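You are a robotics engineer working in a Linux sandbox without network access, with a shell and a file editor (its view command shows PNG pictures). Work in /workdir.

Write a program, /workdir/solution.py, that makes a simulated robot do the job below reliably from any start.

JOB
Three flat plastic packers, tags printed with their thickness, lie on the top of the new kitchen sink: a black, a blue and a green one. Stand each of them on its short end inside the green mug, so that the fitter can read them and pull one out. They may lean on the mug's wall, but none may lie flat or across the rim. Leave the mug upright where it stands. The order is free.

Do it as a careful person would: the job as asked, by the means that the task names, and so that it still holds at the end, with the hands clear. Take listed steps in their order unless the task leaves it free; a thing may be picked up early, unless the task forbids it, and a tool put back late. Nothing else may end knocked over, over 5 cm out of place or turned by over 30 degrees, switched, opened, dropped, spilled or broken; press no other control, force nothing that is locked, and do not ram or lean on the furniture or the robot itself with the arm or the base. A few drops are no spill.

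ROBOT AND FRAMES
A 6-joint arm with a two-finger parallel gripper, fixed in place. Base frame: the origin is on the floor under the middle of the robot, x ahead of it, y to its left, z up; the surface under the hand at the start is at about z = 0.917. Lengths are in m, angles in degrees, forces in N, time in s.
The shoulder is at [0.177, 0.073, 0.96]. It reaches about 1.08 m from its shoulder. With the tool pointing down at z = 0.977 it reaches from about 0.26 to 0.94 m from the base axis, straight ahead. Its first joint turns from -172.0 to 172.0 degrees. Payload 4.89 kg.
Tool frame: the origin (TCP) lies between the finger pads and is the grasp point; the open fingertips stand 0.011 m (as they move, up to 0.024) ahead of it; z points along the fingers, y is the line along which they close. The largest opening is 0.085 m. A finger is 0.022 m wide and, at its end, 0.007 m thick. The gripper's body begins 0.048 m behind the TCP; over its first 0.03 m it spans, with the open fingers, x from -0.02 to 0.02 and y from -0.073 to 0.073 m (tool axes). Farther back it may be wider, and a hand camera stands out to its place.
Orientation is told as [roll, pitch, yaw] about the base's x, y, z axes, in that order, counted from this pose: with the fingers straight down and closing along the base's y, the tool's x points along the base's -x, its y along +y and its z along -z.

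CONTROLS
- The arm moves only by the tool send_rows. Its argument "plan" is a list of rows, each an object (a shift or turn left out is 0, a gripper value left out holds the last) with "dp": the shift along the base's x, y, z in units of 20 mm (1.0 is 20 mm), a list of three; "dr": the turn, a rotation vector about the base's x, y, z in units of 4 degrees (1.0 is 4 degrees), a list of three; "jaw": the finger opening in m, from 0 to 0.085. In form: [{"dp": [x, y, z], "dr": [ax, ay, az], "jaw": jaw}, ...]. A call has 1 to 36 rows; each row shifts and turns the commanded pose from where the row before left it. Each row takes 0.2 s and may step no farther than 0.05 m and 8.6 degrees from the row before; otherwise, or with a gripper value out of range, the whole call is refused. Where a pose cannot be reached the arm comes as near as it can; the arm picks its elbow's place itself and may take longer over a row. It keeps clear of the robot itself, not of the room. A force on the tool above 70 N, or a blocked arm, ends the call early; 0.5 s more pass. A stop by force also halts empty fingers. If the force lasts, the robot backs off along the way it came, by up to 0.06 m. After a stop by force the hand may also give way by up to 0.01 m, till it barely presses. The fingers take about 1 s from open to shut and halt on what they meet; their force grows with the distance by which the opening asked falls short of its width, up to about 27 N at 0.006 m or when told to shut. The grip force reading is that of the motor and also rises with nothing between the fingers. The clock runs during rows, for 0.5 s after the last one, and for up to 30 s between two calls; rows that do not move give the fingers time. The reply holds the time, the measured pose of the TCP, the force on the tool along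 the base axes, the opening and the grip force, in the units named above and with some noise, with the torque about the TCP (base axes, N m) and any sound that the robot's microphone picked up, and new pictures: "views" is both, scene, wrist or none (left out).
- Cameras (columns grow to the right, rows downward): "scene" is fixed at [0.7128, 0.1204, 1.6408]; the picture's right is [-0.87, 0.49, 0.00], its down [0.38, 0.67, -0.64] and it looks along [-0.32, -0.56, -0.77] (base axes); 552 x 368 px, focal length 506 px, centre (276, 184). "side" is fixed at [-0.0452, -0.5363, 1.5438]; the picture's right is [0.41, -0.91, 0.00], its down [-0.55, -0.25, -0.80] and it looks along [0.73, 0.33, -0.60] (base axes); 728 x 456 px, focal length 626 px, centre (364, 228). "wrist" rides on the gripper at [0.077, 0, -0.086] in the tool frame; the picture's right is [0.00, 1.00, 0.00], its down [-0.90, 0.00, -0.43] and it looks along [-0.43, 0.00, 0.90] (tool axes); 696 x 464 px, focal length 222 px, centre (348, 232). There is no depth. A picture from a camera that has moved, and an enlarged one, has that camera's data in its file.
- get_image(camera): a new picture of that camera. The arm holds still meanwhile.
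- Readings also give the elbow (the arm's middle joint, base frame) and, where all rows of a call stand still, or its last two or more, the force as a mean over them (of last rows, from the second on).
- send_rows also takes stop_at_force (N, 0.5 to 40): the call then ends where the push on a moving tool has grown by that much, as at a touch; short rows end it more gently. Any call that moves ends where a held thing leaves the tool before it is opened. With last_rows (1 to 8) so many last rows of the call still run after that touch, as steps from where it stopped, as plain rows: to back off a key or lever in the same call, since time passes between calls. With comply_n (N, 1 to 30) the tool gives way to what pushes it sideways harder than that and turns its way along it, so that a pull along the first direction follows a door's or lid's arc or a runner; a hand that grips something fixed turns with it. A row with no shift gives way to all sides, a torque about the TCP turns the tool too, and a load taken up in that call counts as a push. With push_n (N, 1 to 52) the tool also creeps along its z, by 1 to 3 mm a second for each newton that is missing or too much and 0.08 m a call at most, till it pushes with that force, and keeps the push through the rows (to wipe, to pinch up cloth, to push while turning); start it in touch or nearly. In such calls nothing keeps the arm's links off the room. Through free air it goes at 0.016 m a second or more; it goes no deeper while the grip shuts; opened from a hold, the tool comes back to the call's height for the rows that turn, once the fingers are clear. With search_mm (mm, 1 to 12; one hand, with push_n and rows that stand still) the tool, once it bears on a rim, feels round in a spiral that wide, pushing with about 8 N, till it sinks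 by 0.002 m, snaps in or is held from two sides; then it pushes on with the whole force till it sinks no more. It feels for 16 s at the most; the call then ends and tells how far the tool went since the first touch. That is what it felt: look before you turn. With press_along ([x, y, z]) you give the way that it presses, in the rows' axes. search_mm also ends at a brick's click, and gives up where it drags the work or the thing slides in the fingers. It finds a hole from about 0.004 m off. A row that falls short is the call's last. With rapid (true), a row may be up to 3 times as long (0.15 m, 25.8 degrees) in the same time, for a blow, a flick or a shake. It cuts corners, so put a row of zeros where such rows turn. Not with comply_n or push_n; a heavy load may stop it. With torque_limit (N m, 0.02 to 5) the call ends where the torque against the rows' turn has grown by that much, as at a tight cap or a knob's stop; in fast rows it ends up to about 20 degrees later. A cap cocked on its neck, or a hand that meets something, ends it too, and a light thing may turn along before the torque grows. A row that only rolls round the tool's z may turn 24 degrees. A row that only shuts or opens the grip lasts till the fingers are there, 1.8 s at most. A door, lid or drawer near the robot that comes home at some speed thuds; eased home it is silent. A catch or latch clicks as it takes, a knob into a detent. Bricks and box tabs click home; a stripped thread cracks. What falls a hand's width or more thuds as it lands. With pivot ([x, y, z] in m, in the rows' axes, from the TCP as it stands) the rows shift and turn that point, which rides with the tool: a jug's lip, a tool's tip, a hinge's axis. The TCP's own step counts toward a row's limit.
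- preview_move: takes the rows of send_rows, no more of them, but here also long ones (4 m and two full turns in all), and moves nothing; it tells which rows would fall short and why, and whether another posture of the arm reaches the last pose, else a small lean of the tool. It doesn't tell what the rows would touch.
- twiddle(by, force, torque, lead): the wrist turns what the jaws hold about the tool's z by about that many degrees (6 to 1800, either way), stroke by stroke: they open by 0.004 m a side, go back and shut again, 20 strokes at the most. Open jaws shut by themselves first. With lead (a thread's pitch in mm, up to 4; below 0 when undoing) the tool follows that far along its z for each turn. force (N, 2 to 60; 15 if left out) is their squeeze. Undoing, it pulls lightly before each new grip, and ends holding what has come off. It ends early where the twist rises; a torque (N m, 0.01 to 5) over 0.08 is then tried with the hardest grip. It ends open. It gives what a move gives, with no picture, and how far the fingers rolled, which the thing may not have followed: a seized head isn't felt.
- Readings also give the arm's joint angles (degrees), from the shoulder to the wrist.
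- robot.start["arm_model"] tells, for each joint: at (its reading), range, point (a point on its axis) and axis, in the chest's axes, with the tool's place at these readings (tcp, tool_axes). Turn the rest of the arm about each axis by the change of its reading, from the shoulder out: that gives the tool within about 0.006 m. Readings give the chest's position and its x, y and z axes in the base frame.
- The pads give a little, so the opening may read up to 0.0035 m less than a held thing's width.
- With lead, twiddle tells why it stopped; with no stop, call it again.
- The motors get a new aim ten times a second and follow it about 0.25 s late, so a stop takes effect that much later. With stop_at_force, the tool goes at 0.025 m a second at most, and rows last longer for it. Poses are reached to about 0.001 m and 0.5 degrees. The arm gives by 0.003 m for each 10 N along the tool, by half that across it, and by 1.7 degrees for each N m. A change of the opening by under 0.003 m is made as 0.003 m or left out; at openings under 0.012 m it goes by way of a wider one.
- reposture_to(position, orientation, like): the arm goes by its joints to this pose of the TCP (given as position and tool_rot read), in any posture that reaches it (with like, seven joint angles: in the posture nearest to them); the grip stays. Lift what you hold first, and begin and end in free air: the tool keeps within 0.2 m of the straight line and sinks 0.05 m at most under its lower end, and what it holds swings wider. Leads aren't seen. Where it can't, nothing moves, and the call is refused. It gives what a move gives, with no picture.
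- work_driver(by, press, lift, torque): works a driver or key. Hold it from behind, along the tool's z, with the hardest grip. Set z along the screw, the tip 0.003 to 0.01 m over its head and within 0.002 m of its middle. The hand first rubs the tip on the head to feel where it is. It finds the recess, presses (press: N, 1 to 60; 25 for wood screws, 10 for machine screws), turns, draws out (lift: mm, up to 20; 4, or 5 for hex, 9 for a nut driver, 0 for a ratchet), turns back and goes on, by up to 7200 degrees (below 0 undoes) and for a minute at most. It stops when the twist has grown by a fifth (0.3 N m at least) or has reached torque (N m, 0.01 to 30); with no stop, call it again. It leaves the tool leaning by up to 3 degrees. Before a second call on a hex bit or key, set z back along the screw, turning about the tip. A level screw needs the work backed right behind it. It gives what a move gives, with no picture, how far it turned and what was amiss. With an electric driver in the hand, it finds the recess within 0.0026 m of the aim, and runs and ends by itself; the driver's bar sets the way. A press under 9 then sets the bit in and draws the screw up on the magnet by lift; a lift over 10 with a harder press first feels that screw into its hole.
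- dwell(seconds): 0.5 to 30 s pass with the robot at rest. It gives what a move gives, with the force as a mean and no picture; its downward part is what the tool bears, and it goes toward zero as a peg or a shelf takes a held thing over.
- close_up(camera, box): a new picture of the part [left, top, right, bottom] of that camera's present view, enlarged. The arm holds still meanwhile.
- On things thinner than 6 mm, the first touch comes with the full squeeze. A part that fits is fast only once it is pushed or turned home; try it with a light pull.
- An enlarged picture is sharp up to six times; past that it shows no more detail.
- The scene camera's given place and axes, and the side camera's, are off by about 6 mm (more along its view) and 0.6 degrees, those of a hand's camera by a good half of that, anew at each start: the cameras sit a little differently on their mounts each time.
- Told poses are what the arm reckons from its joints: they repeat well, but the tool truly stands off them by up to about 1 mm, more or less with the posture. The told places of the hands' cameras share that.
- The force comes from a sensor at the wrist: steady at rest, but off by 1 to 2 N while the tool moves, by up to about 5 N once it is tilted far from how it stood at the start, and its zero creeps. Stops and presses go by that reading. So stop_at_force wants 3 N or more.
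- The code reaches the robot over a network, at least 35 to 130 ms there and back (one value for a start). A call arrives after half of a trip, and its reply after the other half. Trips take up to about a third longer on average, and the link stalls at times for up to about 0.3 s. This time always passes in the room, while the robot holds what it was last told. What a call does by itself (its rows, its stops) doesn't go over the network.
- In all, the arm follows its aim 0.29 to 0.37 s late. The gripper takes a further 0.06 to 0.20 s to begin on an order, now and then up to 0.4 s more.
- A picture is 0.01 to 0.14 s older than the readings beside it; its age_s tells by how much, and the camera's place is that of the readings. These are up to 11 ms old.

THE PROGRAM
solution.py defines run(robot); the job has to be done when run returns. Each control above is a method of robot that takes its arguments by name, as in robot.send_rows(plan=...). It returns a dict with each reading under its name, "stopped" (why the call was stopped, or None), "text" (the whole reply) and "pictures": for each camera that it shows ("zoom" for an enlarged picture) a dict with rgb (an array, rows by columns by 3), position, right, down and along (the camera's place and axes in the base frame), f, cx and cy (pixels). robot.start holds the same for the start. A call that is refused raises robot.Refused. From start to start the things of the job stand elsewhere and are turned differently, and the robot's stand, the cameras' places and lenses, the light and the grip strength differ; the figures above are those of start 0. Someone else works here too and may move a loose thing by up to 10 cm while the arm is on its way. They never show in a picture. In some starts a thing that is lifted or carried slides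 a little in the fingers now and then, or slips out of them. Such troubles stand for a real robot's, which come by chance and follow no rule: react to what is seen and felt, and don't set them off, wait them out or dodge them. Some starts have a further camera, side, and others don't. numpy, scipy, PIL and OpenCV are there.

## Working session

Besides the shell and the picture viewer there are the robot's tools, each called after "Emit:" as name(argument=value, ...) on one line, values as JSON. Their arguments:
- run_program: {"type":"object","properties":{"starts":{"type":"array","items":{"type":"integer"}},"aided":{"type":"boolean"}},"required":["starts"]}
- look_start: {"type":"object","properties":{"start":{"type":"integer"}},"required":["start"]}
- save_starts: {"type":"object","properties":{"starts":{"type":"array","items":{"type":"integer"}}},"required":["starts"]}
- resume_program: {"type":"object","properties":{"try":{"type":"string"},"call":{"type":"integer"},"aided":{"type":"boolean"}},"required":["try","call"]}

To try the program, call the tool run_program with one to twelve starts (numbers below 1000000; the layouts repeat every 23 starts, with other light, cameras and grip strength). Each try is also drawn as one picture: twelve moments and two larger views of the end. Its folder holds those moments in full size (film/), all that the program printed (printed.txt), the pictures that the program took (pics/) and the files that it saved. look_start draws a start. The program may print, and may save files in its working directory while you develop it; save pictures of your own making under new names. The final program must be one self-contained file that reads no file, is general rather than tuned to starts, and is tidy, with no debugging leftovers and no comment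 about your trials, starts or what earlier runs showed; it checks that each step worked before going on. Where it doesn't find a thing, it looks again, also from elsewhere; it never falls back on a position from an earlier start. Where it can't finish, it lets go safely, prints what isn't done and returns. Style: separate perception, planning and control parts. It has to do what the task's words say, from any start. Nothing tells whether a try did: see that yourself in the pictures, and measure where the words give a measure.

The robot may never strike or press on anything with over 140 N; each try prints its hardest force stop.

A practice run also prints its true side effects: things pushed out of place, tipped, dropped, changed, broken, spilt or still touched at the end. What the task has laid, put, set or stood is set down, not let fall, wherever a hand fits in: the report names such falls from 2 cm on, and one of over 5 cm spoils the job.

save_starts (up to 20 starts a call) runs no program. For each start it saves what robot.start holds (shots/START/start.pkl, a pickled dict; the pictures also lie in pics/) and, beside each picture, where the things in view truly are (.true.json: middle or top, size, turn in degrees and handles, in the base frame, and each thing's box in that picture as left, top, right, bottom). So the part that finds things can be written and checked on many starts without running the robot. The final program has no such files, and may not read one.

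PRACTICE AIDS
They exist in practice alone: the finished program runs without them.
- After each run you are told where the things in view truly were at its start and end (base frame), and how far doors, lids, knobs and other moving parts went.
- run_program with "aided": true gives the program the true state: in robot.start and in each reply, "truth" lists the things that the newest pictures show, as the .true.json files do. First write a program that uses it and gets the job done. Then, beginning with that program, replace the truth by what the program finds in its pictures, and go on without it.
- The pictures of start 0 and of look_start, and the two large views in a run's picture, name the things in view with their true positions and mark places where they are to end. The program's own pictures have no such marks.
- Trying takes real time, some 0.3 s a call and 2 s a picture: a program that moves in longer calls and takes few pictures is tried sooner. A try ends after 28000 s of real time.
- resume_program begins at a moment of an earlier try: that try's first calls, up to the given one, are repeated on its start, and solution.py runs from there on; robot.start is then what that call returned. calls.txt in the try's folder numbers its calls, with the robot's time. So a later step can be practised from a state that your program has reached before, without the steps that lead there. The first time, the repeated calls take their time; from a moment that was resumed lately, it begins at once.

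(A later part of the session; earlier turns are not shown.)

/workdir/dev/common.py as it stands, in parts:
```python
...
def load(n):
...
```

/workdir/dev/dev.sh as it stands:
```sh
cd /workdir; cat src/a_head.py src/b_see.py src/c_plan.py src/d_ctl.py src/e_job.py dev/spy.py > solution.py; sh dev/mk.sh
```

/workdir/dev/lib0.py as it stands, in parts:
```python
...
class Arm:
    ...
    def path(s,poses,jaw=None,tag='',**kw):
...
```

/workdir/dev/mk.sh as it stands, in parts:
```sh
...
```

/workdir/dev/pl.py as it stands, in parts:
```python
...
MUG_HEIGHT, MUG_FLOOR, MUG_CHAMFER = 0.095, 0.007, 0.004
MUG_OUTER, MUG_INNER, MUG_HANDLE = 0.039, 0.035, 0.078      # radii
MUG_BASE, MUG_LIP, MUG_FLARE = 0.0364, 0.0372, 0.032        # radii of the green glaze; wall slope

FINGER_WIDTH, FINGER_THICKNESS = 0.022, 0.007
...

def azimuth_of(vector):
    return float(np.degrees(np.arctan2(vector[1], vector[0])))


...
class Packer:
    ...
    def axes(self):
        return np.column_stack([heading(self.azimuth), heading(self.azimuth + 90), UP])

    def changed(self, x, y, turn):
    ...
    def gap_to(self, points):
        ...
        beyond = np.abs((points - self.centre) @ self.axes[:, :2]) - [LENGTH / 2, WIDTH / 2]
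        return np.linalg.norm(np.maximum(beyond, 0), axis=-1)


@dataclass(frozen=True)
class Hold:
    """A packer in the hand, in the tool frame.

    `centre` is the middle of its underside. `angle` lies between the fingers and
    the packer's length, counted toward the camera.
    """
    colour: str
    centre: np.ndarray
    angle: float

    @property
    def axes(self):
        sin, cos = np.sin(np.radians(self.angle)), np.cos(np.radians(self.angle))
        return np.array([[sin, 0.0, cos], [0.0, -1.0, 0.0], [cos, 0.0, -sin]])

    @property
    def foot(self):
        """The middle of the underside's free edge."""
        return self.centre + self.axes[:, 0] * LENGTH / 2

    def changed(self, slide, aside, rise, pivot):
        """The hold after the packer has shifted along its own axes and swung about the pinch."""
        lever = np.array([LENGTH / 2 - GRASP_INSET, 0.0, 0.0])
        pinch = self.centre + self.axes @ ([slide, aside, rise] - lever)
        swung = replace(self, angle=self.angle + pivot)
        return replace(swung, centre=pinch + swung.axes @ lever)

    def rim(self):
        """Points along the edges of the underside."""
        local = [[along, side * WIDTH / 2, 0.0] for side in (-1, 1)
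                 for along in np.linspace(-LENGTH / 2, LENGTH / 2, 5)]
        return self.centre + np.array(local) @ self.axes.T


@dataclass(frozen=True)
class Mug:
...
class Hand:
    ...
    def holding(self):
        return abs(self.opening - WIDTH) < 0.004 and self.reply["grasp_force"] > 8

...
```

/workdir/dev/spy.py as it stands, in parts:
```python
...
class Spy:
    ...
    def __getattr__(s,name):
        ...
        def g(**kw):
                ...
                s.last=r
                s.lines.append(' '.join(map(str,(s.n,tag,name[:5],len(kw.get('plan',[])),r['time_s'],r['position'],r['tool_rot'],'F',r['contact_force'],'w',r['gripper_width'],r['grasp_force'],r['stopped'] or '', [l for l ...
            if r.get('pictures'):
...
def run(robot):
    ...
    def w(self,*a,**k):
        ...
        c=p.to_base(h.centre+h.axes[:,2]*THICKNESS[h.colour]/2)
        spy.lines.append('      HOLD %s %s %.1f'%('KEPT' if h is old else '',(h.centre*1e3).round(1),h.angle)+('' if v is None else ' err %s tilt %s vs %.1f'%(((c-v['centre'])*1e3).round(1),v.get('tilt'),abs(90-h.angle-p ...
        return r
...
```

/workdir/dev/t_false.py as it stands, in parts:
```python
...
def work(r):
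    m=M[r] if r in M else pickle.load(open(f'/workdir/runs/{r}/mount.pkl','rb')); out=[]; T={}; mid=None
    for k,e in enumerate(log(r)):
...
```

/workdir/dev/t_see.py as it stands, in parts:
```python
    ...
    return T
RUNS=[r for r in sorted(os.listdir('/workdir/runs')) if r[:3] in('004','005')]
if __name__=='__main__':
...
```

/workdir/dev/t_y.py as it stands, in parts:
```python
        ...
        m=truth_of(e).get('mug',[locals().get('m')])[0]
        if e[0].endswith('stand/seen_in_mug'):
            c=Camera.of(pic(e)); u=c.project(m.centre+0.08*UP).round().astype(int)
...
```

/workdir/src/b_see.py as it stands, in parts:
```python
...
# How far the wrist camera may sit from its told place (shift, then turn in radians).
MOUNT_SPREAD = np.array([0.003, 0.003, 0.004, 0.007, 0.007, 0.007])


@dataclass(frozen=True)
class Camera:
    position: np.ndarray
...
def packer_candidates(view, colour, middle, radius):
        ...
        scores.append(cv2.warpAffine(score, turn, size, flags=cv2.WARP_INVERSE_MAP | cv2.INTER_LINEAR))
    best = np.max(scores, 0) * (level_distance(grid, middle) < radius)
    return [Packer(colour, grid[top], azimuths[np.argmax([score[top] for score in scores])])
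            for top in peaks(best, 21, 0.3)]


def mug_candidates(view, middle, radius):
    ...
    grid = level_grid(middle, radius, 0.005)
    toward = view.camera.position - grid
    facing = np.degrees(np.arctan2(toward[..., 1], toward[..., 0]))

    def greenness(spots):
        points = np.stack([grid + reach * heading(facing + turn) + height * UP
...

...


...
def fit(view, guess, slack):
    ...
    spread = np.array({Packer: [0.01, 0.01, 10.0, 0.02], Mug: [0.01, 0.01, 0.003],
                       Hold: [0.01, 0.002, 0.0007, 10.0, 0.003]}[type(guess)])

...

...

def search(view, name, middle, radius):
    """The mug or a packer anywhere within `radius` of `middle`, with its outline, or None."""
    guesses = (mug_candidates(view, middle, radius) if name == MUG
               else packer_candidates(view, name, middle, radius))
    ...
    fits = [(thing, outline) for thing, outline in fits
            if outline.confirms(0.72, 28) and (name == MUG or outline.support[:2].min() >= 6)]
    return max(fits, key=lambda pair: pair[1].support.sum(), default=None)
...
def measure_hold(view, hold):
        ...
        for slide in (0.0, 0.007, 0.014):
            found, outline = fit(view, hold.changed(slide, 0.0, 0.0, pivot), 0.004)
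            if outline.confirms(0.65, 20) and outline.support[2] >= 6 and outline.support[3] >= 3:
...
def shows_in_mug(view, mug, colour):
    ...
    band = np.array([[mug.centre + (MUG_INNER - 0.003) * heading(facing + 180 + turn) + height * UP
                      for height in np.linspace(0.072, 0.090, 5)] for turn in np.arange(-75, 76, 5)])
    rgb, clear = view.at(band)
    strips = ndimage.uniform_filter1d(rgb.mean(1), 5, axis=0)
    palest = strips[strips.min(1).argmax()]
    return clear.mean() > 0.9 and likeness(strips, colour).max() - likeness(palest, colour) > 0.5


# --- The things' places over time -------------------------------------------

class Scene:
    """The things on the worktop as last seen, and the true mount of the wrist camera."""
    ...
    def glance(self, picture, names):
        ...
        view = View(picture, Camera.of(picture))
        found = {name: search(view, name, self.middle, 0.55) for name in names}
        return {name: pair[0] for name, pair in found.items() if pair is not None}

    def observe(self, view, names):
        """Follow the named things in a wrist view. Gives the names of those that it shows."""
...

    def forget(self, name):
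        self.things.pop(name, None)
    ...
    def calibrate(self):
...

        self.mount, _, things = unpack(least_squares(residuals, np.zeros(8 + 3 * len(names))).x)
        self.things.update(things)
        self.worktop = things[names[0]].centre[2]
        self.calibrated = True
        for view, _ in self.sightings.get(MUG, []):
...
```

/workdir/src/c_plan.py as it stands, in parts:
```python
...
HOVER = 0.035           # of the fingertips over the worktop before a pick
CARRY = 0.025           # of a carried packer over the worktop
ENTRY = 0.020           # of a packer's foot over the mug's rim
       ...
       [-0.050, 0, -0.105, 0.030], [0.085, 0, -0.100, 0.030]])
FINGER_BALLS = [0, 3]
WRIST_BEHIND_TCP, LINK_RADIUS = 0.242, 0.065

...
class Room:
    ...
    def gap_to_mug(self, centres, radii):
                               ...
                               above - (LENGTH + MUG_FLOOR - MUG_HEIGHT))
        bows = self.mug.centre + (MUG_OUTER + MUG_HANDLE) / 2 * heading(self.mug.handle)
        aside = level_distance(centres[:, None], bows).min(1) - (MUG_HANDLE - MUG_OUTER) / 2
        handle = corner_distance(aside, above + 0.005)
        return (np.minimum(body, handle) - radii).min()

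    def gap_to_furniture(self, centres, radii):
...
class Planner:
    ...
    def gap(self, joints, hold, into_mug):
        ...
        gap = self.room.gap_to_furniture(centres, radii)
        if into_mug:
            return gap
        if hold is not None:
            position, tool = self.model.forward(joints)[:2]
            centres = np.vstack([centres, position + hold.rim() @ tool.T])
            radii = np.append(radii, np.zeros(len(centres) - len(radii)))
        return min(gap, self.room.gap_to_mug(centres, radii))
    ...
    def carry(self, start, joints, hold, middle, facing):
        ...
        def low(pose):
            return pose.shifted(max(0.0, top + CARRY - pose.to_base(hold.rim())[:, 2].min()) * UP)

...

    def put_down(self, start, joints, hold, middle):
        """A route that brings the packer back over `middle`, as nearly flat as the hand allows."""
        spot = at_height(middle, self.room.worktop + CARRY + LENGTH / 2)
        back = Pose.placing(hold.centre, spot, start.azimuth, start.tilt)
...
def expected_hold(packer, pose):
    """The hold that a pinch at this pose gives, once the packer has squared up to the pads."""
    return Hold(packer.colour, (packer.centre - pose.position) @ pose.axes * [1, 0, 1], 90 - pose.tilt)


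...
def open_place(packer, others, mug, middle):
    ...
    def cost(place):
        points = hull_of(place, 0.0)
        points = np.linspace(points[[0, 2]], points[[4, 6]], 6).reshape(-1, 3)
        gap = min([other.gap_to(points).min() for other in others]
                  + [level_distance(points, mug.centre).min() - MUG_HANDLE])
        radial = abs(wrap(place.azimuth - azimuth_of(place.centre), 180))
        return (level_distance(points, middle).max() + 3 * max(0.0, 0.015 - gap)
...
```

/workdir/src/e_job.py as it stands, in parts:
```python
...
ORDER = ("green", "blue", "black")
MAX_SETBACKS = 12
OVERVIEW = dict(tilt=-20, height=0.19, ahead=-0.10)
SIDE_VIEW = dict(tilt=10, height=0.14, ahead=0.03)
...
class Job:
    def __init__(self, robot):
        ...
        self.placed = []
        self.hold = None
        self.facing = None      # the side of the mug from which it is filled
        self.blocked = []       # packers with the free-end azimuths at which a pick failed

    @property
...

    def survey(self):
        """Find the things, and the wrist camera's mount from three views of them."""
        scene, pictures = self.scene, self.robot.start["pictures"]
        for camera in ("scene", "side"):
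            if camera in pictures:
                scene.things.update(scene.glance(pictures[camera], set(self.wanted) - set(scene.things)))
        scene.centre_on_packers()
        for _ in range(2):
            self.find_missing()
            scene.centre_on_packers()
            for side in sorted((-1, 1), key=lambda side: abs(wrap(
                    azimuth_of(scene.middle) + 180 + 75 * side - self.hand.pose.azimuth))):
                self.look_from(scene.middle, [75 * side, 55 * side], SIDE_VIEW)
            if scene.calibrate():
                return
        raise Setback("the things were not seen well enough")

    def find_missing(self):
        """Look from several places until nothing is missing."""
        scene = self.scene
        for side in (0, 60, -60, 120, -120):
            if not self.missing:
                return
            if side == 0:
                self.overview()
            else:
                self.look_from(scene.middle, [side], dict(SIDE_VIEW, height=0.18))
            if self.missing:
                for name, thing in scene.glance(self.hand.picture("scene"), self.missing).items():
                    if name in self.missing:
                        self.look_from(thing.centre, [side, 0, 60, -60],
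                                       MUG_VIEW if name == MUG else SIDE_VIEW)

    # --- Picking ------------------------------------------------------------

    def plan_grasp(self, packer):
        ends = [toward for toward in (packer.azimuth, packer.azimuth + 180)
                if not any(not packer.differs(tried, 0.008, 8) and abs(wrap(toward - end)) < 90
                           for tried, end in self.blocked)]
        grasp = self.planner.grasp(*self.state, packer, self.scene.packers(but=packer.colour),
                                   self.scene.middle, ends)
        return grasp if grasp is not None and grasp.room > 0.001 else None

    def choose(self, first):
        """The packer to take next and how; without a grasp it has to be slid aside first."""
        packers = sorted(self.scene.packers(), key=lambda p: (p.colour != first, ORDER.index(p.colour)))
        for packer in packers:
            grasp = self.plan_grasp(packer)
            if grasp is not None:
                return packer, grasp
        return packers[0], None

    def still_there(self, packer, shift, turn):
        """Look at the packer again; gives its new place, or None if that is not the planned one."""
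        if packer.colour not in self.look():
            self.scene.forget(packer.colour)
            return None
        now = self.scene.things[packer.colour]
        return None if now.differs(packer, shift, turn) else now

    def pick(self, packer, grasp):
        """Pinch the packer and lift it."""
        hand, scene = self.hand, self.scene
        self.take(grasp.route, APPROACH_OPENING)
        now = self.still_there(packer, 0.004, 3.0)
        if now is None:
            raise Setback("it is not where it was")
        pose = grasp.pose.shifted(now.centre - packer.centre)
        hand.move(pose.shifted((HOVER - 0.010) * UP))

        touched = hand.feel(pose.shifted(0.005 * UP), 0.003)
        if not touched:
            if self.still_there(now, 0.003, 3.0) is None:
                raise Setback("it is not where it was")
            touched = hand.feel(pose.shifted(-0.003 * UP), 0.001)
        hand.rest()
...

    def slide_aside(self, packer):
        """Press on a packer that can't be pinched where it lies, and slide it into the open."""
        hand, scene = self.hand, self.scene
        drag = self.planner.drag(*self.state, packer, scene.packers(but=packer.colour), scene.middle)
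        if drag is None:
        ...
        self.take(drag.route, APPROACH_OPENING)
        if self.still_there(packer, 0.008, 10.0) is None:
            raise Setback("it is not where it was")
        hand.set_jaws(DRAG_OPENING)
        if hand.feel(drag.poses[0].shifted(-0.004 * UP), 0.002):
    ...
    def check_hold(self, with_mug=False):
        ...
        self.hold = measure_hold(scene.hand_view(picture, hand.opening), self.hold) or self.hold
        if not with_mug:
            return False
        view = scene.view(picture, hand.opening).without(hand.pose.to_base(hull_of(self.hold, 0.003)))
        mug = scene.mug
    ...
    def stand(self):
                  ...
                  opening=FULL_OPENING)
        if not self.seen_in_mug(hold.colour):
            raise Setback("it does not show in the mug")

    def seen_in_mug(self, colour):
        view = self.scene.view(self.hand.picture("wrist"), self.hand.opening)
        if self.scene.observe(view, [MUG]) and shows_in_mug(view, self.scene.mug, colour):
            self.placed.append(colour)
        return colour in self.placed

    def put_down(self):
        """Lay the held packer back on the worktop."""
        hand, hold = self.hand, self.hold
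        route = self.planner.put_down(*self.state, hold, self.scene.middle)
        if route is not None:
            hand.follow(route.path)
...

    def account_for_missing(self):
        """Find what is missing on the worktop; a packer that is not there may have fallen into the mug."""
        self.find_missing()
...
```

View /workdir/dev/m.png

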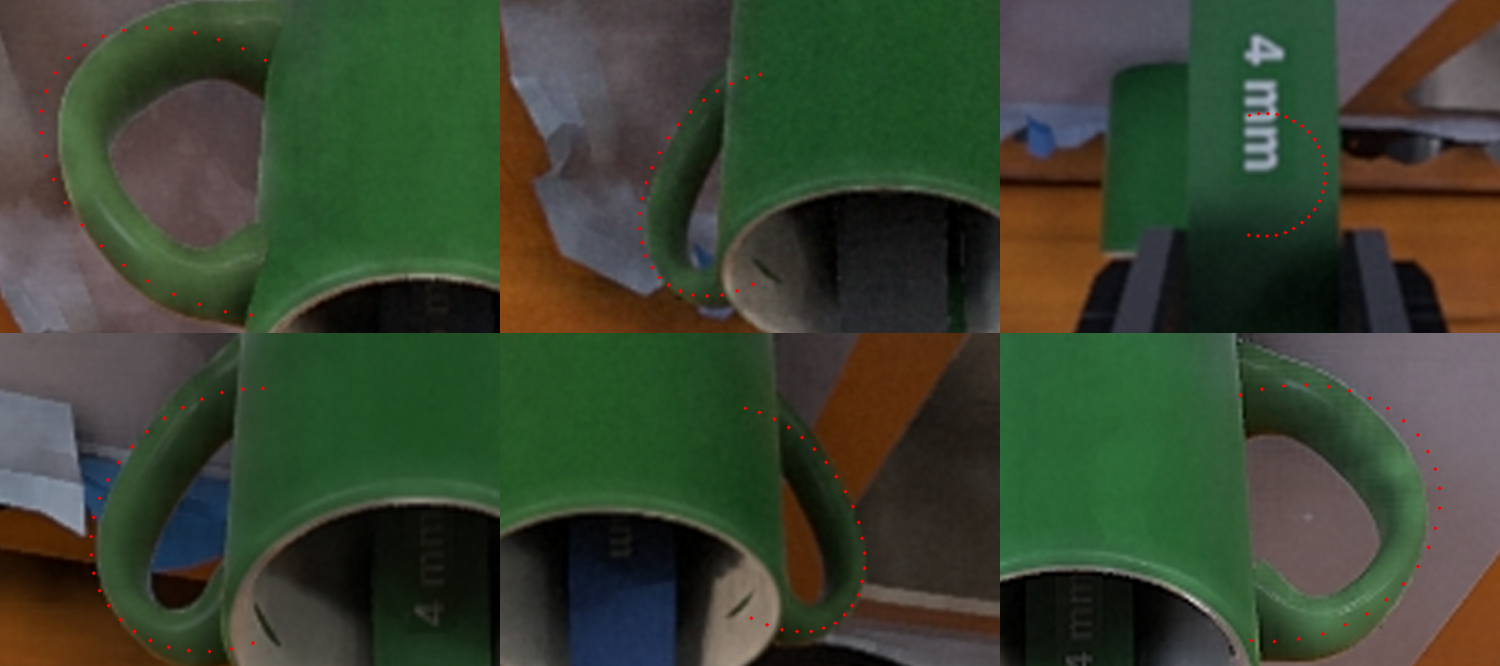

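```bash
cd /workdir && cp -r src dev/src_007 && python3 - <<'E'
import re
def sub(path,old,new):
    s=open(path).read(); assert s.count(old)==1,(path,old[:60],s.count(old)); open(path,'w').write(s.replace(old,new))
A,B,C,D,J=['src/%s.py'%n for n in('a_head','b_see','c_plan','d_ctl','e_job')]

# ---- head
sub(A,'''MUG_OUTER, MUG_INNER, MUG_HANDLE = 0.039, 0.035, 0.078      # radii
MUG_BASE, MUG_LIP, MUG_FLARE = 0.0364, 0.0372, 0.032        # radii of the green glaze; wall slope
''','''MUG_OUTER, MUG_INNER = 0.039, 0.035                     # radii
MUG_BASE, MUG_LIP, MUG_FLARE = 0.0364, 0.0372, 0.032    # radii of the green glaze; wall slope
BOW_OUT, BOW_UP, BOW_RADIUS, BOW_TUBE = 0.042, 0.052, 0.029, 0.008     # the handle, as a ring
''')
sub(A,'''    `centre` is the middle of its underside. `angle` lies between the fingers and
    the packer's length, counted toward the camera.
    """
    colour: str
    centre: np.ndarray
    angle: float

    @property
    def axes(self):
        sin, cos = np.sin(np.radians(self.angle)), np.cos(np.radians(self.angle))
        return np.array([[sin, 0.0, cos], [0.0, -1.0, 0.0], [cos, 0.0, -sin]])

    @property
    def foot(self):
        """The middle of the underside's free edge."""
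        return self.centre + self.axes[:, 0] * LENGTH / 2

    def changed(self, slide, aside, rise, pivot):
        """The hold after the packer has shifted along its own axes and swung about the pinch."""
        lever = np.array([LENGTH / 2 - GRASP_INSET, 0.0, 0.0])
        pinch = self.centre + self.axes @ ([slide, aside, rise] - lever)
        swung = replace(self, angle=self.angle + pivot)
''','''    `centre` is the middle of its underside. `angle` lies between the fingers and
    the packer's length, counted toward the camera. `skew` turns it in its own plane.
    """
    colour: str
    centre: np.ndarray
    angle: float
    skew: float

    @property
    def axes(self):
        sin, cos = np.sin(np.radians(self.angle)), np.cos(np.radians(self.angle))
        square = np.array([[sin, 0.0, cos], [0.0, -1.0, 0.0], [cos, 0.0, -sin]])
        return square @ turned_axes(self.skew)

    @property
    def foot(self):
        """The point of the underside's free edge that hangs below the middle."""
        return self.centre + self.axes[:, 0] * [1, 0, 1] * LENGTH / 2

    def changed(self, slide, aside, rise, pivot, skew):
        """The hold after the packer has shifted along its own axes and swung about the pinch."""
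        lever = np.array([LENGTH / 2 - GRASP_INSET, 0.0, 0.0])
        pinch = self.centre + self.axes @ ([slide, aside, rise] - lever)
        swung = replace(self, angle=self.angle + pivot, skew=self.skew + skew)
''')
sub(A,'''        return np.column_stack([heading(self.azimuth), heading(self.azimuth + 90), UP])
''','''        return turned_axes(self.azimuth)
''')
sub(A,'''def azimuth_of(vector):''','''def turned_axes(azimuth):
    return np.column_stack([heading(azimuth), heading(azimuth + 90), UP])


def azimuth_of(vector):''')
sub(A,'''        return np.linalg.norm(np.maximum(beyond, 0), axis=-1)
''','''        return np.linalg.norm(np.maximum(beyond, 0), axis=-1)

    def rim(self):
        return rim_of(self)
''')
sub(A,'''    def rim(self):
        """Points along the edges of the underside."""
        local = [[along, side * WIDTH / 2, 0.0] for side in (-1, 1)
                 for along in np.linspace(-LENGTH / 2, LENGTH / 2, 5)]
        return self.centre + np.array(local) @ self.axes.T


''','''
''')
sub(A,'''
    def rim(self):
        return rim_of(self)
''','')
s=open(A).read()
s+='''

def rim_of(packer):
    """Points along the long edges of the underside of a packer, lying or held."""
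    local = [[along, side * WIDTH / 2, 0.0] for side in (-1, 1)
             for along in np.linspace(-LENGTH / 2, LENGTH / 2, 6)]
    return packer.centre + np.array(local) @ packer.axes.T
'''
open(A,'w').write(s)

# ---- see
sub(B,'''                       Hold: [0.01, 0.002, 0.0007, 10.0, 0.003]}''','''                       Hold: [0.01, 0.002, 0.0007, 10.0, 5.0, 0.003]}''')
sub(B,'''def search(view, name, middle, radius):
    """The mug or a packer anywhere within `radius` of `middle`, with its outline, or None."""
''','''def search(view, name, middle, radius, share):
    """The mug or a packer within `radius` of `middle`, with its outline, or None."""
''')
sub(B,'''            if outline.confirms(0.72, 28) and (name == MUG or outline.support[:2].min() >= 6)]''',
'''            if outline.confirms(share, 28) and (name == MUG or outline.support[:2].min() >= 6)]''')
sub(B,'''    best = np.max(scores, 0) * (level_distance(grid, middle) < radius)
''','''    toward = view.camera.position - grid
    steep = level_distance(toward) < 2 * toward[..., 2]
    best = np.max(scores, 0) * steep * (level_distance(grid, middle) < radius)
''')
sub(B,"hold.changed(slide, 0.0, 0.0, pivot)","hold.changed(slide, 0.0, 0.0, pivot, 0.0)")
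sub(B,'''    rgb, clear = view.at(band)
    strips = ndimage.uniform_filter1d(rgb.mean(1), 5, axis=0)
    palest = strips[strips.min(1).argmax()]
    return clear.mean() > 0.9 and likeness(strips, colour).max() - likeness(palest, colour) > 0.5
''','''    rgb, clear = view.at(band)
    strips = ndimage.uniform_filter1d(rgb.mean(1), 3, axis=0) + 1
    strips *= 200 / strips[strips.min(1).argmax()]      # the palest glaze counts as white
    shows = {name: likeness(strips, name) > 0.8 for name in ("green", "blue")}
    light = strips.mean(1)
    flanks = np.minimum(np.maximum.accumulate(light), np.maximum.accumulate(light[::-1])[::-1])
    shows["black"] = (light < 0.8 * flanks) & ~shows["green"] & ~shows["blue"]
    return clear.mean() > 0.9 and ndimage.binary_erosion(shows[colour], np.ones(6)).any()
''')
sub(B,"for height in np.linspace(0.072, 0.090, 5)]","for height in np.linspace(0.078, 0.090, 5)]")
sub(B,"search(view, name, self.middle, 0.55)","search(view, name, self.middle, 0.55, ROUGH_SHARE)")
sub(B,'''MOUNT_SPREAD = np.array([0.003, 0.003, 0.004, 0.007, 0.007, 0.007])
''','''MOUNT_SPREAD = np.array([0.003, 0.003, 0.004, 0.007, 0.007, 0.007])

# The share of a thing's outline that has to show: to follow it, to suspect it, to be sure of it.
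KNOWN_SHARE, ROUGH_SHARE, SURE_SHARE = 0.6, 0.72, 0.85
''')
s=open(B).read()
a=s.index("    def observe(self, view, names):"); b=s.index("    def forget(self, name):")
s=s[:a]+'''    def covered(self, packer):
        """Whether a packer that came later lies on this one."""
        names = [other.colour for other in self.packers()]
        return any(packer.gap_to(rim_of(other)).min() == 0
                   for other in self.packers()[names.index(packer.colour) + 1:])

    def observe(self, view, names):
        """Follow or find the named things in a wrist view. Gives the names of those that it shows."""
        shown = []
        for name in sorted(names, key=lambda name: name != MUG):
            beside = view if name == MUG or self.mug is None else view.without(hull_of(self.mug, 0.003))
            if self.follow(beside, name) or self.find(beside, name):
                shown.append(name)
        if MUG in shown and self.calibrated:
            self.narrow_handle(view)
        return shown

    def without_packers(self, view, margin, but=None):
        for packer in self.packers(but):
            view = view.without(hull_of(packer, margin))
        return view

    def narrow_handle(self, view):
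        self.things[MUG] = carve_handle(self.without_packers(view, 0.006), self.mug)

    def follow(self, view, name):
        """Refine a known thing's place, or forget it where it plainly is no more."""
        known = self.things.get(name)
        if known is None:
            return False
        slack = 0.005 if self.calibrated else 0.016
        share = KNOWN_SHARE if name in self.sightings or name == MUG else SURE_SHARE
        if name != MUG and self.covered(known):
            view = self.without_packers(view, 0.003, but=name)
        thing, outline = fit(view, known, slack)
        if outline.confirms(share, 20) and not thing.differs(known, 1.5 * slack, 12):
            eye = view.camera.position - thing.centre
            if name != MUG or not self.calibrated or (level_distance(eye) < 0.2 and eye[2] > 0.15):
                self.things[name] = thing
            self.sightings.setdefault(name, []).append((view, outline))
            return True
        if len(outline.points) > 40 and outline.support.sum() < 20:
            self.forget(name)
        return False

    def find(self, view, name):
        found = search(view, name, self.middle, 0.4, ROUGH_SHARE if name == MUG else SURE_SHARE)
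        if found is not None:
            self.forget(name)
            self.things[name], self.sightings[name] = found[0], [(view, found[1])]
        return found is not None

'''+s[b:]
s=s.replace('''        self.mount, _, things = unpack(least_squares(residuals, np.zeros(8 + 3 * len(names))).x)
        self.things.update(things)
        self.worktop = things[names[0]].centre[2]
''','''        self.mount, _, self.things = unpack(least_squares(residuals, np.zeros(8 + 3 * len(names))).x)
        self.worktop = self.things[names[0]].centre[2]
''')
open(B,'w').write(s)

# ---- plan
sub(C,'''        bows = self.mug.centre + (MUG_OUTER + MUG_HANDLE) / 2 * heading(self.mug.handle)
        aside = level_distance(centres[:, None], bows).min(1) - (MUG_HANDLE - MUG_OUTER) / 2
        handle = corner_distance(aside, above + 0.005)
        return (np.minimum(body, handle) - radii).min()
''','''        local = centres - self.mug.centre
        out, aside = (local @ heading(self.mug.handle + turn).T for turn in (0, 90))
        beyond = np.hypot(out - BOW_OUT, local[:, 2:] - BOW_UP) - BOW_RADIUS
        handle = np.hypot(np.maximum(beyond, 0), aside).min(1) - BOW_TUBE
        return (np.minimum(body, handle) - radii).min()
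''')
sub(C,"FINGER_BALLS = [0, 3]\n","FINGER_BALLS, CAMERA_BALLS = [0, 3], [10]\n")
sub(C,'''        if into_mug:
            return gap
        if hold is not None:
            position, tool = self.model.forward(joints)[:2]
            centres = np.vstack([centres, position + hold.rim() @ tool.T])
''','''        if into_mug:
            centres, radii = centres[CAMERA_BALLS], radii[CAMERA_BALLS]
        elif hold is not None:
            position, tool = self.model.forward(joints)[:2]
            centres = np.vstack([centres, position + rim_of(hold) @ tool.T])
''')
sub(C,"pose.to_base(hold.rim())","pose.to_base(rim_of(hold))")
sub(C,'''    """The hold that a pinch at this pose gives, once the packer has squared up to the pads."""
    return Hold(packer.colour, (packer.centre - pose.position) @ pose.axes * [1, 0, 1], 90 - pose.tilt)
''','''    """The hold that a pinch at this pose gives."""
    return Hold(packer.colour, (packer.centre - pose.position) @ pose.axes, 90 - pose.tilt,
                wrap(packer.azimuth - pose.azimuth, 180))
''')
sub(C,'''        points = hull_of(place, 0.0)
        points = np.linspace(points[[0, 2]], points[[4, 6]], 6).reshape(-1, 3)
        gap = min([other.gap_to(points).min() for other in others]
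                  + [level_distance(points, mug.centre).min() - MUG_HANDLE])
''','''        points = rim_of(place)
        gap = min([other.gap_to(points).min() for other in others]
                  + [level_distance(points, mug.centre).min() - 2 * MUG_OUTER])
''')
E
sh dev/mk.sh; grep -n "WIDTH\|def carve" src/b_see.py | head -20; cat dev/t_plan.py dev/t_shots.py
```

```text
54:            part = (opening - WIDTH) / (FULL_OPENING - WIDTH)
206:    sides = ((90, WIDTH, LENGTH, 16), (270, WIDTH, LENGTH, 16), (0, LENGTH, WIDTH, 8),
207:             (180, LENGTH, WIDTH, 8))
282:    half = [LENGTH / 2 + margin, WIDTH / 2 + margin, THICKNESS[thing.colour]]
286:def carve_handle(view, mug):
import sys,time; sys.path.insert(0,'/workdir/dev')
from common import load
from pl import *
COL={'six':'black','five':'blue','four':'green'}
def truth(n):
    t={}
    for m in (n%23,n%23+23):
        try: t.update(load(m)[1])
        except Exception: pass
    P={COL[k.split()[0]]:Packer(COL[k.split()[0]],at_height(v['centre'],0.917),v['yaw']) for k,v in t.items() if 'packer' in k}
    return P,Mug(at_height(t['mug2']['top'],0.917))
if __name__=='__main__':
  for n in range(23):
    s,_=load(n); P,mug=truth(n); t0=time.time()
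    model=ArmModel(s); room=Room(0.917,max(level_distance(mug.centre),max(level_distance(p.centre) for p in P.values()))+0.06,mug)
    pl=Planner(model,room); pose=Pose.read(s); q=model.joints_of(s)
    mid=np.mean([p.centre for p in P.values()],0); out=[]
    s0=wrap(azimuth_of(mid-mug.centre)-azimuth_of(mid)-180)
    for side,ti,he,ah in ((s0,-20,0.19,-0.10),(75,10,0.13,0.03),(-75,10,0.13,0.03)):
        r=pl.look(pose,q,mid,[side],ti,he,ah)
        if r is None: out.append('LOOK?'); continue
        pose,q=r.path[-1],r.joints; out.append('L%d'%(len(r.path)))
    out.append('s0=%.0f dm=%.2f'%(s0,level_distance(mid,mug.centre)))
    for c in ('green','blue','black'):
        p=P.pop(c)
        g=pl.grasp(pose,q,p,list(P.values()),mid,[p.azimuth,p.azimuth+180])
        if not g:
            d=pl.drag(pose,q,p,list(P.values()),mid); out.append('NOGRASP drag=%s'%(d is not None)); continue
        out.append(c+':%.1f'%g.cost)
        out.append('n%d gap%.0f sk%.0f t%.0f'%(len(g.route.path),g.route.gap*1e3,wrap(g.pose.azimuth-p.azimuth,180),g.pose.tilt))
        h=Hold(c,np.zeros(3),90-g.pose.tilt); h=replace(h,centre=fingertip_edge(0.028)+h.axes[:,0]*0.04)
        facing=azimuth_of(mug.centre)+180
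        r=pl.carry(g.route.path[-1],g.route.joints,h,mid,facing)
        if r is None: out.append('NOCARRY'); continue
        out.append('C%d/%.0f'%(len(r.path),r.gap*1e3)); pose,q=r.path[-1],r.joints
        r=pl.bring(pose,q,h,facing); pose,q=r.path[-1],r.joints
        out.append('B%d/%.0f/%.0f |'%(len(r.path),r.gap*1e3,wrap(pose.azimuth-facing)))
    print(n,'%.1fs'%(time.time()-t0),' '.join(out))
import sys; sys.path.insert(0,'/workdir/dev')
from t_plan import *
for n in range(int(sys.argv[1]),int(sys.argv[2])):
    st,_=load(n); P,mug=truth(n); P[MUG]=mug; sc=Scene(st); o=''
    for cam in ('scene','side'):
        if cam in st['pictures']:
            F=sc.glance(st['pictures'][cam],list(P)); o+=' %s:'%cam+' '.join('%s=%s'%(k[2],'%.0f'%(1e3*level_distance(F[k].centre,P[k].centre)) if k in F else '--') for k in sorted(P))
    print(n,o)
```

```bash
cd /workdir && python3 - <<'E'
def sub(path,old,new):
    s=open(path).read(); assert s.count(old)==1,(path,old[:60],s.count(old)); open(path,'w').write(s.replace(old,new))
def between(path,a,b,new):
    s=open(path).read(); i=s.index(a); j=s.index(b,i) if b else len(s); open(path,'w').write(s[:i]+new+s[j:])
A,B,C,D,J=['src/%s.py'%n for n in('a_head','b_see','c_plan','d_ctl','e_job')]
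sub(J,"MAX_SETBACKS = 12\n","MAX_SETBACKS = 16\nMAX_SKEW = 10.0\n")
sub(J,'''        self.hold = None
        self.facing = None      # the side of the mug from which it is filled
        self.blocked = []       # packers with the free-end azimuths at which a pick failed
''','''        self.packer = None      # the one being worked on, as it last lay
        self.hold = None
        self.facing = None      # the side of the mug from which it is filled
        self.failed = []        # packers as they lay, with the hand's azimuth at a failed pick
        self.pick_azimuth = None
''')
between(J,"    def survey(self):","    # --- Picking",'''    def survey(self):
        """Find the things, and the wrist camera's mount from three views of them."""
        scene, pictures = self.scene, self.robot.start["pictures"]
        for camera in ("scene", "side"):
            if camera in pictures:
                scene.things.update(scene.glance(pictures[camera], set(self.wanted) - set(scene.things)))
        scene.centre_on_packers()
        self.overview()
        self.look_around()
        scene.centre_on_packers()
        for side in sorted((-1, 1), key=lambda side: abs(wrap(
                azimuth_of(scene.middle) + 180 + 75 * side - self.hand.pose.azimuth))):
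            self.look_from(scene.middle, [75 * side, 55 * side], SIDE_VIEW)
        if not scene.calibrate():
            raise Setback("the things were not seen well enough")

    def look_around(self):
        """Look from several sides, and wherever the scene camera hints, until nothing is missing."""
        scene = self.scene
        for side in (60, -60, 120, -120):
            if self.missing:
                for name, thing in scene.glance(self.hand.picture("scene"), self.missing).items():
                    if name in self.missing:
                        self.look_from(thing.centre, [side, 0, -side],
                                       MUG_VIEW if name == MUG else SIDE_VIEW)
            if self.missing:
                self.look_from(scene.middle, [side], dict(SIDE_VIEW, height=0.18))

    def look_into_mug(self, sides):
        """Count the missing packers that show in the mug as placed."""
        for side in sides:
            if self.missing and MUG in self.look_from(self.scene.mug.centre, [side], MUG_VIEW):
                self.placed += self.seen_in_mug(self.missing)

    def seen_in_mug(self, colours):
        view = self.scene.view(self.hand.picture("wrist"), self.hand.opening)
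        if not self.scene.observe(view, [MUG]):
            return []
        return [colour for colour in colours if shows_in_mug(view, self.scene.mug, colour)]

    def account_for_missing(self):
        """Find what is missing. A packer may have fallen into the mug, or lie under another."""
        if self.missing:
            self.overview()
        if MUG in self.missing:
            self.look_around()
        if MUG in self.missing:
            raise Setback("the mug can't be found")
        self.look_into_mug([0])
        if not self.scene.packers():
            self.look_around()
            self.look_into_mug([45, -45])

''')
between(J,"    def plan_grasp(self, packer):","    def slide_aside(self, packer):",'''    def plan_grasp(self, packer):
        ends = [toward for toward in (packer.azimuth, packer.azimuth + 180)
                if not any(not packer.differs(tried, 0.008, 8) and abs(wrap(toward - end)) < 90
                           for tried, end in self.failed)]
        grasp = self.planner.grasp(*self.state, packer, self.scene.packers(but=packer.colour),
                                   self.scene.middle, ends)
        return grasp if grasp is not None and grasp.room > 0.001 else None

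    def choose(self):
        """The packer to take next and how; without a grasp it has to be slid aside first."""
        latest = self.packer and self.packer.colour
        packers = sorted((packer for packer in self.scene.packers() if not self.scene.covered(packer)),
                         key=lambda packer: (packer.colour != latest, ORDER.index(packer.colour)))
        for packer in packers:
            grasp = self.plan_grasp(packer)
            if grasp is not None:
                return packer, grasp
        return packers[0], None

    def look_again(self, shift, turn):
        """Make sure that the packer still lies within these bounds. Gives how far it has shifted."""
        before = self.packer
        if before.colour not in self.look():
            self.scene.forget(before.colour)
        self.packer = self.scene.things.get(before.colour, before)
        if self.packer is before or self.packer.differs(before, shift, turn):
            raise Setback("it is not where it was")
        return self.packer.centre - before.centre

    def pick(self, grasp):
        """Feel for the worktop astride the packer, pinch the packer and lift it."""
        hand, scene = self.hand, self.scene
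        self.take(grasp.route, APPROACH_OPENING)
        pose = grasp.pose.shifted(self.look_again(0.004, 3.0))
        self.pick_azimuth = pose.azimuth
        hand.move(pose.shifted((HOVER - 0.010) * UP))
        if not hand.feel(pose.shifted(0.005 * UP), 0.003):
            self.look_again(0.003, 3.0)
            hand.feel(pose.shifted(-0.006 * UP), 0.001)
        hand.rest()
        height = hand.pose.to_base(fingertip_edge(APPROACH_OPENING))[2] - scene.worktop
        if height > 0.002:
            self.failed.append((self.packer, pose.azimuth))
            raise Setback("a fingertip came down on something")

        hand.move(pose.shifted((max(height, -0.002) + FINGERTIP_CLEARANCE) * UP))
        hand.set_jaws(GRIP)
        hand.rest()
        if not hand.holding:
            hand.set_jaws(APPROACH_OPENING)
            self.failed.append((self.packer, pose.azimuth))
            raise Setback("the fingers did not get hold of it")
        self.hold = expected_hold(self.packer, hand.pose)
        scene.forget(self.packer.colour)
        hand.move(hand.pose.shifted(CARRY * UP), 0.008)
        self.check_hold()

''')
sub(J,'''    def slide_aside(self, packer):
        """Press on a packer that can't be pinched where it lies, and slide it into the open."""
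        hand, scene = self.hand, self.scene
''','''    def slide_aside(self):
        """Press on a packer that can't be pinched where it lies, and slide it into the open."""
        hand, scene, packer = self.hand, self.scene, self.packer
''')
sub(J,'''        if self.still_there(packer, 0.008, 10.0) is None:
            raise Setback("it is not where it was")
''','''        self.look_again(0.008, 10.0)
''')
sub(J,'''        if not with_mug:
            return False
''','''        if abs(self.hold.skew) > MAX_SKEW:
            raise Setback("it sits askew in the fingers")
        if not with_mug:
            return False
''')
sub(J,'''        if not self.seen_in_mug(hold.colour):
            raise Setback("it does not show in the mug")

    def seen_in_mug(self, colour):
        view = self.scene.view(self.hand.picture("wrist"), self.hand.opening)
        if self.scene.observe(view, [MUG]) and shows_in_mug(view, self.scene.mug, colour):
            self.placed.append(colour)
        return colour in self.placed

    def put_down(self):
        """Lay the held packer back on the worktop."""
        hand, hold = self.hand, self.hold
        route = self.planner.put_down(*self.state, hold, self.scene.middle)
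''','''        if not self.seen_in_mug([hold.colour]):
            raise Setback("it does not show in the mug")
        self.placed.append(hold.colour)

    def put_down(self):
        """Lay the held packer back where it was; it is to be taken in another way next time."""
        hand = self.hand
        self.failed.append((self.packer, self.pick_azimuth))
        route = self.planner.put_down(*self.state, self.hold, self.packer.centre)
''')
between(J,"    def account_for_missing(self):\n        \"\"\"Find what is missing on the worktop",None,'''    def worktop_is_clear(self):
        """Draw back and look whether any packer still lies about."""
        self.overview([MUG, *ORDER])
        self.placed = [colour for colour in self.placed if colour not in self.scene.things]
        return not self.scene.packers()

    def step(self):
        """Do the next piece of work. Tells whether there was none left."""
        if not self.scene.calibrated:
            self.survey()
        self.account_for_missing()
        if not self.scene.packers():
            return self.worktop_is_clear()
        self.packer, grasp = self.choose()
        if grasp is None:
            self.slide_aside()
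        else:
            self.pick(grasp)
            self.carry()
            self.stand()
        return False

    def do(self):
        for _ in range(len(ORDER) + MAX_SETBACKS):
            try:
                if self.step():
                    return
            except (Setback, self.robot.Refused) as setback:
                print(f"Setback ({self.packer.colour if self.packer else 'survey'}): {setback}")
                self.recover()


def run(robot):
    job = Job(robot)
    job.do()
    left = [colour for colour in ORDER if colour not in job.placed]
    print(f"Not seen standing in the mug: {', '.join(left)}" if left
          else "All three packers stand in the mug.")
''')
sub(C,"CARRY = 0.025  ","FINGERTIP_CLEARANCE = 0.0014    # the fingertips advance as they shut\nCARRY = 0.025  ")
sub(C,'''    def put_down(self, start, joints, hold, middle):
        """A route that brings the packer back over `middle`, as nearly flat as the hand allows."""
        spot = at_height(middle, self.room.worktop + CARRY + LENGTH / 2)''','''    def put_down(self, start, joints, hold, place):
        """A route that brings the packer back over `place`, as nearly flat as the hand allows."""
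        spot = at_height(place, self.room.worktop + CARRY + LENGTH / 2)''')
sub(D,"abs(self.opening - WIDTH) < 0.004","abs(self.opening - WIDTH) < 0.003")
sub('dev/t_plan.py',"90-g.pose.tilt)","90-g.pose.tilt,0.0)")
sub('dev/spy.py',"'      HOLD %s %s %.1f'%('KEPT' if h is old else '',(h.centre*1e3).round(1),h.angle)","'      HOLD %s %s %.1f sk%.1f'%('KEPT' if h is old else '',(h.centre*1e3).round(1),h.angle,h.skew)")
E
sh dev/dev.sh; cat > dev/t_x.py <<'E'
import sys,re; sys.path.insert(0,'/workdir/dev')
from t_see import *
from common import load
for r in sorted(os.listdir('/workdir/runs')):
    if r[:3] not in('006','007'): continue
    L=log(r); m=pickle.load(open(f'/workdir/runs/{r}/mount.pkl','rb')); o=''; T={}
    for e in L:
        T.update(truth_of(e))
        if e[0].endswith('seen_in_mug'):
            v=View(pic(e),Camera.of(pic(e)).corrected(m),0.085); mug=fit(v,T['mug'][0],0.005)[0]
            o+=' %s |'%[c for c in THICKNESS if shows_in_mug(v,mug,c)]
    print(r[4:],o)
r='007_start5'; L=log(r); m=pickle.load(open(f'/workdir/runs/{r}/mount.pkl','rb')); sc=Scene(load(5)[0]); sc.mount=m
for i in (5,6,7):
    v=sc.hand_view(pic(L[i]),L[i][1]['gripper_width']); h=Hold('green',np.array([20.9,0,45.8])/1e3,55.1,0.0)
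    for d in ((0,0,0,0,0),(0,0,0.006,0,0),(0,0,-0.006,0,0),(0,0,0,0,5),(-0.004,0,0,8,0)):
        f=measure_hold(v,h.changed(*d)); print(i,d,f and ((f.centre*1e3).round(1),round(f.angle,1),round(f.skew,1),(f.foot*1e3).round(1)))
E
python3 dev/t_x.py; python3 dev/t_plan.py | cut -c1-200
```

```text
start0  ['green'] | ['blue'] | ['black'] |
start6  ['green'] | ['blue'] | ['black'] |
start1  ['green'] | ['blue'] | ['black'] |
start10  ['green'] | ['blue'] | [] |
start11  ['green'] | ['blue'] | ['black'] |
start14  ['green'] | ['blue'] | ['black'] | ['black'] |
start15  ['green'] | ['blue'] | ['black'] |
start20  ['green'] | ['blue'] | ['black'] |
start5  ['green'] | ['blue'] | ['black'] |
start7  ['green'] | ['blue'] | ['black'] |
start8  ['green'] | ['blue'] | ['black'] |
start9  ['green'] | ['blue'] | ['black'] |
5 (0, 0, 0, 0, 0) (array([20.8,  3.1, 46.5]), np.float64(54.3), np.float64(-4.0), array([61.3,  3.1, 75.6]))
5 (0, 0, 0.006, 0, 0) (array([22.8,  3.4, 44.5]), np.float64(50.0), np.float64(-3.7), array([61. ,  3.4, 76.6]))
5 (0, 0, -0.006, 0, 0) (array([18.9,  3. , 48. ]), np.float64(59.4), np.float64(-4.1), array([61.8,  3. , 73.4]))
5 (0, 0, 0, 0, 5) (array([20.8,  3.1, 46.5]), np.float64(54.3), np.float64(-4.0), array([61.3,  3.1, 75.6]))
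5 (-0.004, 0, 0, 8, 0) (array([21. ,  3.1, 46.3]), np.float64(53.8), np.float64(-4.0), array([61.3,  3.1, 75.8]))
6 (0, 0, 0, 0, 0) (array([20.8,  3.1, 46.7]), np.float64(54.1), np.float64(-4.0), array([61.2,  3.1, 75.9]))
6 (0, 0, 0.006, 0, 0) (array([22.8,  3.4, 44.6]), np.float64(49.8), np.float64(-3.5), array([60.9,  3.4, 76.9]))
6 (0, 0, -0.006, 0, 0) (array([18.9,  3. , 48.1]), np.float64(59.2), np.float64(-4.0), array([61.8,  3. , 73.7]))
6 (0, 0, 0, 0, 5) (array([20.8,  3.1, 46.7]), np.float64(54.1), np.float64(-4.0), array([61.2,  3.1, 75.9]))
6 (-0.004, 0, 0, 8, 0) (array([21. ,  3.1, 46.5]), np.float64(53.6), np.float64(-3.9), array([61.2,  3.1, 76.1]))
7 (0, 0, 0, 0, 0) (array([20.9,  3.1, 47. ]), np.float64(53.9), np.float64(-3.9), array([61.2,  3.1, 76.4]))
7 (0, 0, 0.006, 0, 0) (array([22.8,  3.4, 44.9]), np.float64(49.6), np.float64(-3.5), array([60.8,  3.4, 77.2]))
7 (0, 0, -0.006, 0, 0) (array([18.9,  3. , 48.5]), np.float64(58.8), np.float64(-4.0), array([61.6,  3. , 74.3]))
7 (0, 0, 0, 0, 5) (array([20.9,  3.1, 46.9]), np.float64(53.9), np.float64(-3.9), array([61.2,  3.1, 76.4]))
7 (-0.004, 0, 0, 8, 0) (array([20. ,  2.9, 43.2]), np.float64(57.2), np.float64(-3.5), array([61.9,  2.9, 70.2]))
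0 1.5s L7 L26 L33 s0=-1 dm=0.19 green:3.1 n14 gap17 sk4 t35 C17/30 B12/8/0 | blue:2.0 n31 gap21 sk0 t35 C17/33 B12/8/0 | black:2.6 n44 gap16 sk0 t35 C34/36 B12/8/0 |
1 2.7s L8 L25 L35 s0=24 dm=0.16 green:2.8 n19 gap54 sk4 t35 C42/36 B11/8/0 | blue:2.6 n51 gap54 sk0 t35 C41/36 B11/8/0 | NOGRASP drag=True
2 1.0s L13 L21 L27 s0=-4 dm=0.23 green:1.8 n13 gap54 sk0 t35 C34/39 B14/8/0 | blue:1.7 n34 gap18 sk0 t35 C29/39 B14/8/0 | black:2.5 n53 gap54 sk0 t35 C41/39 B14/8/0 |
3 1.4s L11 L28 L29 s0=-37 dm=0.26 green:1.8 n13 gap20 sk0 t35 C17/38 B15/8/0 | blue:2.1 n39 gap15 sk0 t35 C35/38 B15/8/0 | black:2.2 n30 gap20 sk0 t35 C17/35 B15/8/0 |
4 0.8s L7 L19 L24 s0=-2 dm=0.21 green:2.5 n20 gap54 sk4 t35 C41/42 B13/8/0 | blue:2.1 n29 gap20 sk0 t35 C22/42 B13/8/0 | black:1.6 n30 gap31 sk0 t35 C27/42 B13/8/0 |
5 2.9s L18 L38 L40 s0=-47 dm=0.13 green:2.6 n20 gap54 sk4 t35 C40/26 B10/8/0 | blue:2.7 n51 gap14 sk0 t35 C37/15 B12/8/0 | black:2.6 n58 gap37 sk0 t35 C42/25 B10/8/0 |
6 1.2s L13 L28 L33 s0=-16 dm=0.25 green:1.3 n18 gap54 sk0 t35 C18/36 B14/8/0 | blue:2.1 n41 gap15 sk0 t35 C33/36 B14/8/0 | black:2.7 n44 gap16 sk0 t35 C33/36 B14/8/0 |
7 1.4s L15 L37 L37 s0=-61 dm=0.16 green:1.7 n16 gap54 sk0 t35 C18/30 B11/8/0 | blue:2.0 n36 gap22 sk0 t35 C27/35 B11/8/0 | black:3.5 n50 gap16 sk0 t35 C36/19 B11/8/0 |
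8 1.9s L15 L30 L35 s0=-16 dm=0.27 green:1.8 n10 gap54 sk0 t35 C30/36 B15/8/0 | blue:1.6 n38 gap20 sk0 t35 C21/33 B15/8/0 | black:3.6 n31 gap2 sk-4 t35 C38/36 B15/8/0 |
9 1.2s L16 L26 L35 s0=8 dm=0.20 green:1.4 n20 gap54 sk0 t35 C43/36 B12/8/0 | blue:1.9 n36 gap19 sk0 t35 C27/36 B12/8/0 | black:2.2 n45 gap13 sk0 t35 C36/36 B12/8/0 |
10 2.3s L10 L31 L37 s0=-21 dm=0.19 green:1.6 n15 gap54 sk0 t35 C17/32 B12/8/0 | blue:1.7 n38 gap21 sk0 t35 C24/34 B12/8/0 | NOGRASP drag=True
11 1.6s L14 L22 L27 s0=-17 dm=0.21 green:1.2 n13 gap36 sk0 t35 C17/42 B13/8/0 | blue:2.1 n36 gap13 sk0 t35 C35/42 B13/8/0 | black:1.7 n50 gap54 sk0 t35 C42/42 B13/8/0 |
12 0.7s L16 L30 L38 s0=1 dm=0.20 green:1.2 n7 gap54 sk0 t35 C27/31 B13/8/0 | blue:2.2 n48 gap17 sk0 t35 C31/31 B13/8/0 | black:2.0 n44 gap19 sk0 t35 C28/31 B13/8/0 |
13 3.3s L7 L20 L27 s0=-2 dm=0.20 green:1.6 n20 gap23 sk0 t35 C19/39 B12/8/0 | blue:2.3 n41 gap27 sk0 t35 C40/39 B12/8/0 | NOGRASP drag=False
14 1.7s L17 L28 L33 s0=-15 dm=0.26 green:1.3 n9 gap54 sk0 t35 C19/36 B15/8/0 | blue:2.2 n34 gap21 sk0 t35 C17/30 B15/8/0 | black:2.5 n40 gap20 sk0 t35 C25/36 B15/8/0 |
15 0.6s L20 L28 L37 s0=13 dm=0.27 green:2.0 n18 gap14 sk0 t35 C17/32 B15/8/0 | blue:2.9 n46 gap19 sk0 t35 C25/35 B15/8/0 | black:2.2 n40 gap21 sk0 t35 C18/28 B15/8/0 |
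16 1.3s L11 L31 L31 s0=-41 dm=0.21 green:2.5 n11 gap45 sk0 t25 C17/48 B13/8/0 | blue:1.7 n25 gap13 sk0 t35 C29/36 B13/8/0 | black:2.2 n40 gap19 sk0 t35 C32/36 B13/8/0 |
17 1.2s L10 L28 L33 s0=-15 dm=0.24 green:1.3 n14 gap50 sk0 t35 C17/36 B14/8/0 | blue:1.6 n35 gap20 sk0 t35 C25/36 B14/8/0 | black:2.6 n48 gap12 sk0 t35 C37/36 B14/8/0 |
18 0.4s L12 L23 L31 s0=3 dm=0.26 green:1.3 n10 gap54 sk0 t35 C31/38 B15/8/0 | blue:1.6 n34 gap20 sk0 t35 C23/38 B15/8/0 | black:2.2 n38 gap19 sk0 t35 C25/38 B15/8/0 |
19 1.9s L7 L27 L37 s0=15 dm=0.17 green:1.3 n7 gap54 sk0 t35 C27/36 B11/8/0 | blue:2.7 n47 gap16 sk0 t35 C35/36 B11/8/0 | black:2.7 n58 gap37 sk0 t35 C41/36 B11/8/0 |
20 1.3s L10 L30 L33 s0=-28 dm=0.22 green:1.4 n17 gap54 sk0 t35 C18/36 B13/8/0 | blue:1.5 n37 gap20 sk0 t35 C28/36 B13/8/0 | black:3.7 n21 gap2 sk0 t35 C26/36 B13/8/0 |
21 1.9s L9 L29 L33 s0=-21 dm=0.22 green:1.4 n7 gap54 sk0 t35 C23/36 B13/8/0 | blue:2.7 n57 gap37 sk0 t35 C42/36 B13/8/0 | black:2.9 n42 gap20 sk0 t35 C28/36 B13/8/0 |
22 1.2s L10 L23 L33 s0=11 dm=0.24 green:1.8 n13 gap54 sk0 t35 C35/36 B14/8/0 | blue:1.6 n30 gap21 sk0 t35 C17/36 B14/8/0 | black:3.4 n32 gap2 sk0 t35 C39/36 B14/8/0 |
```

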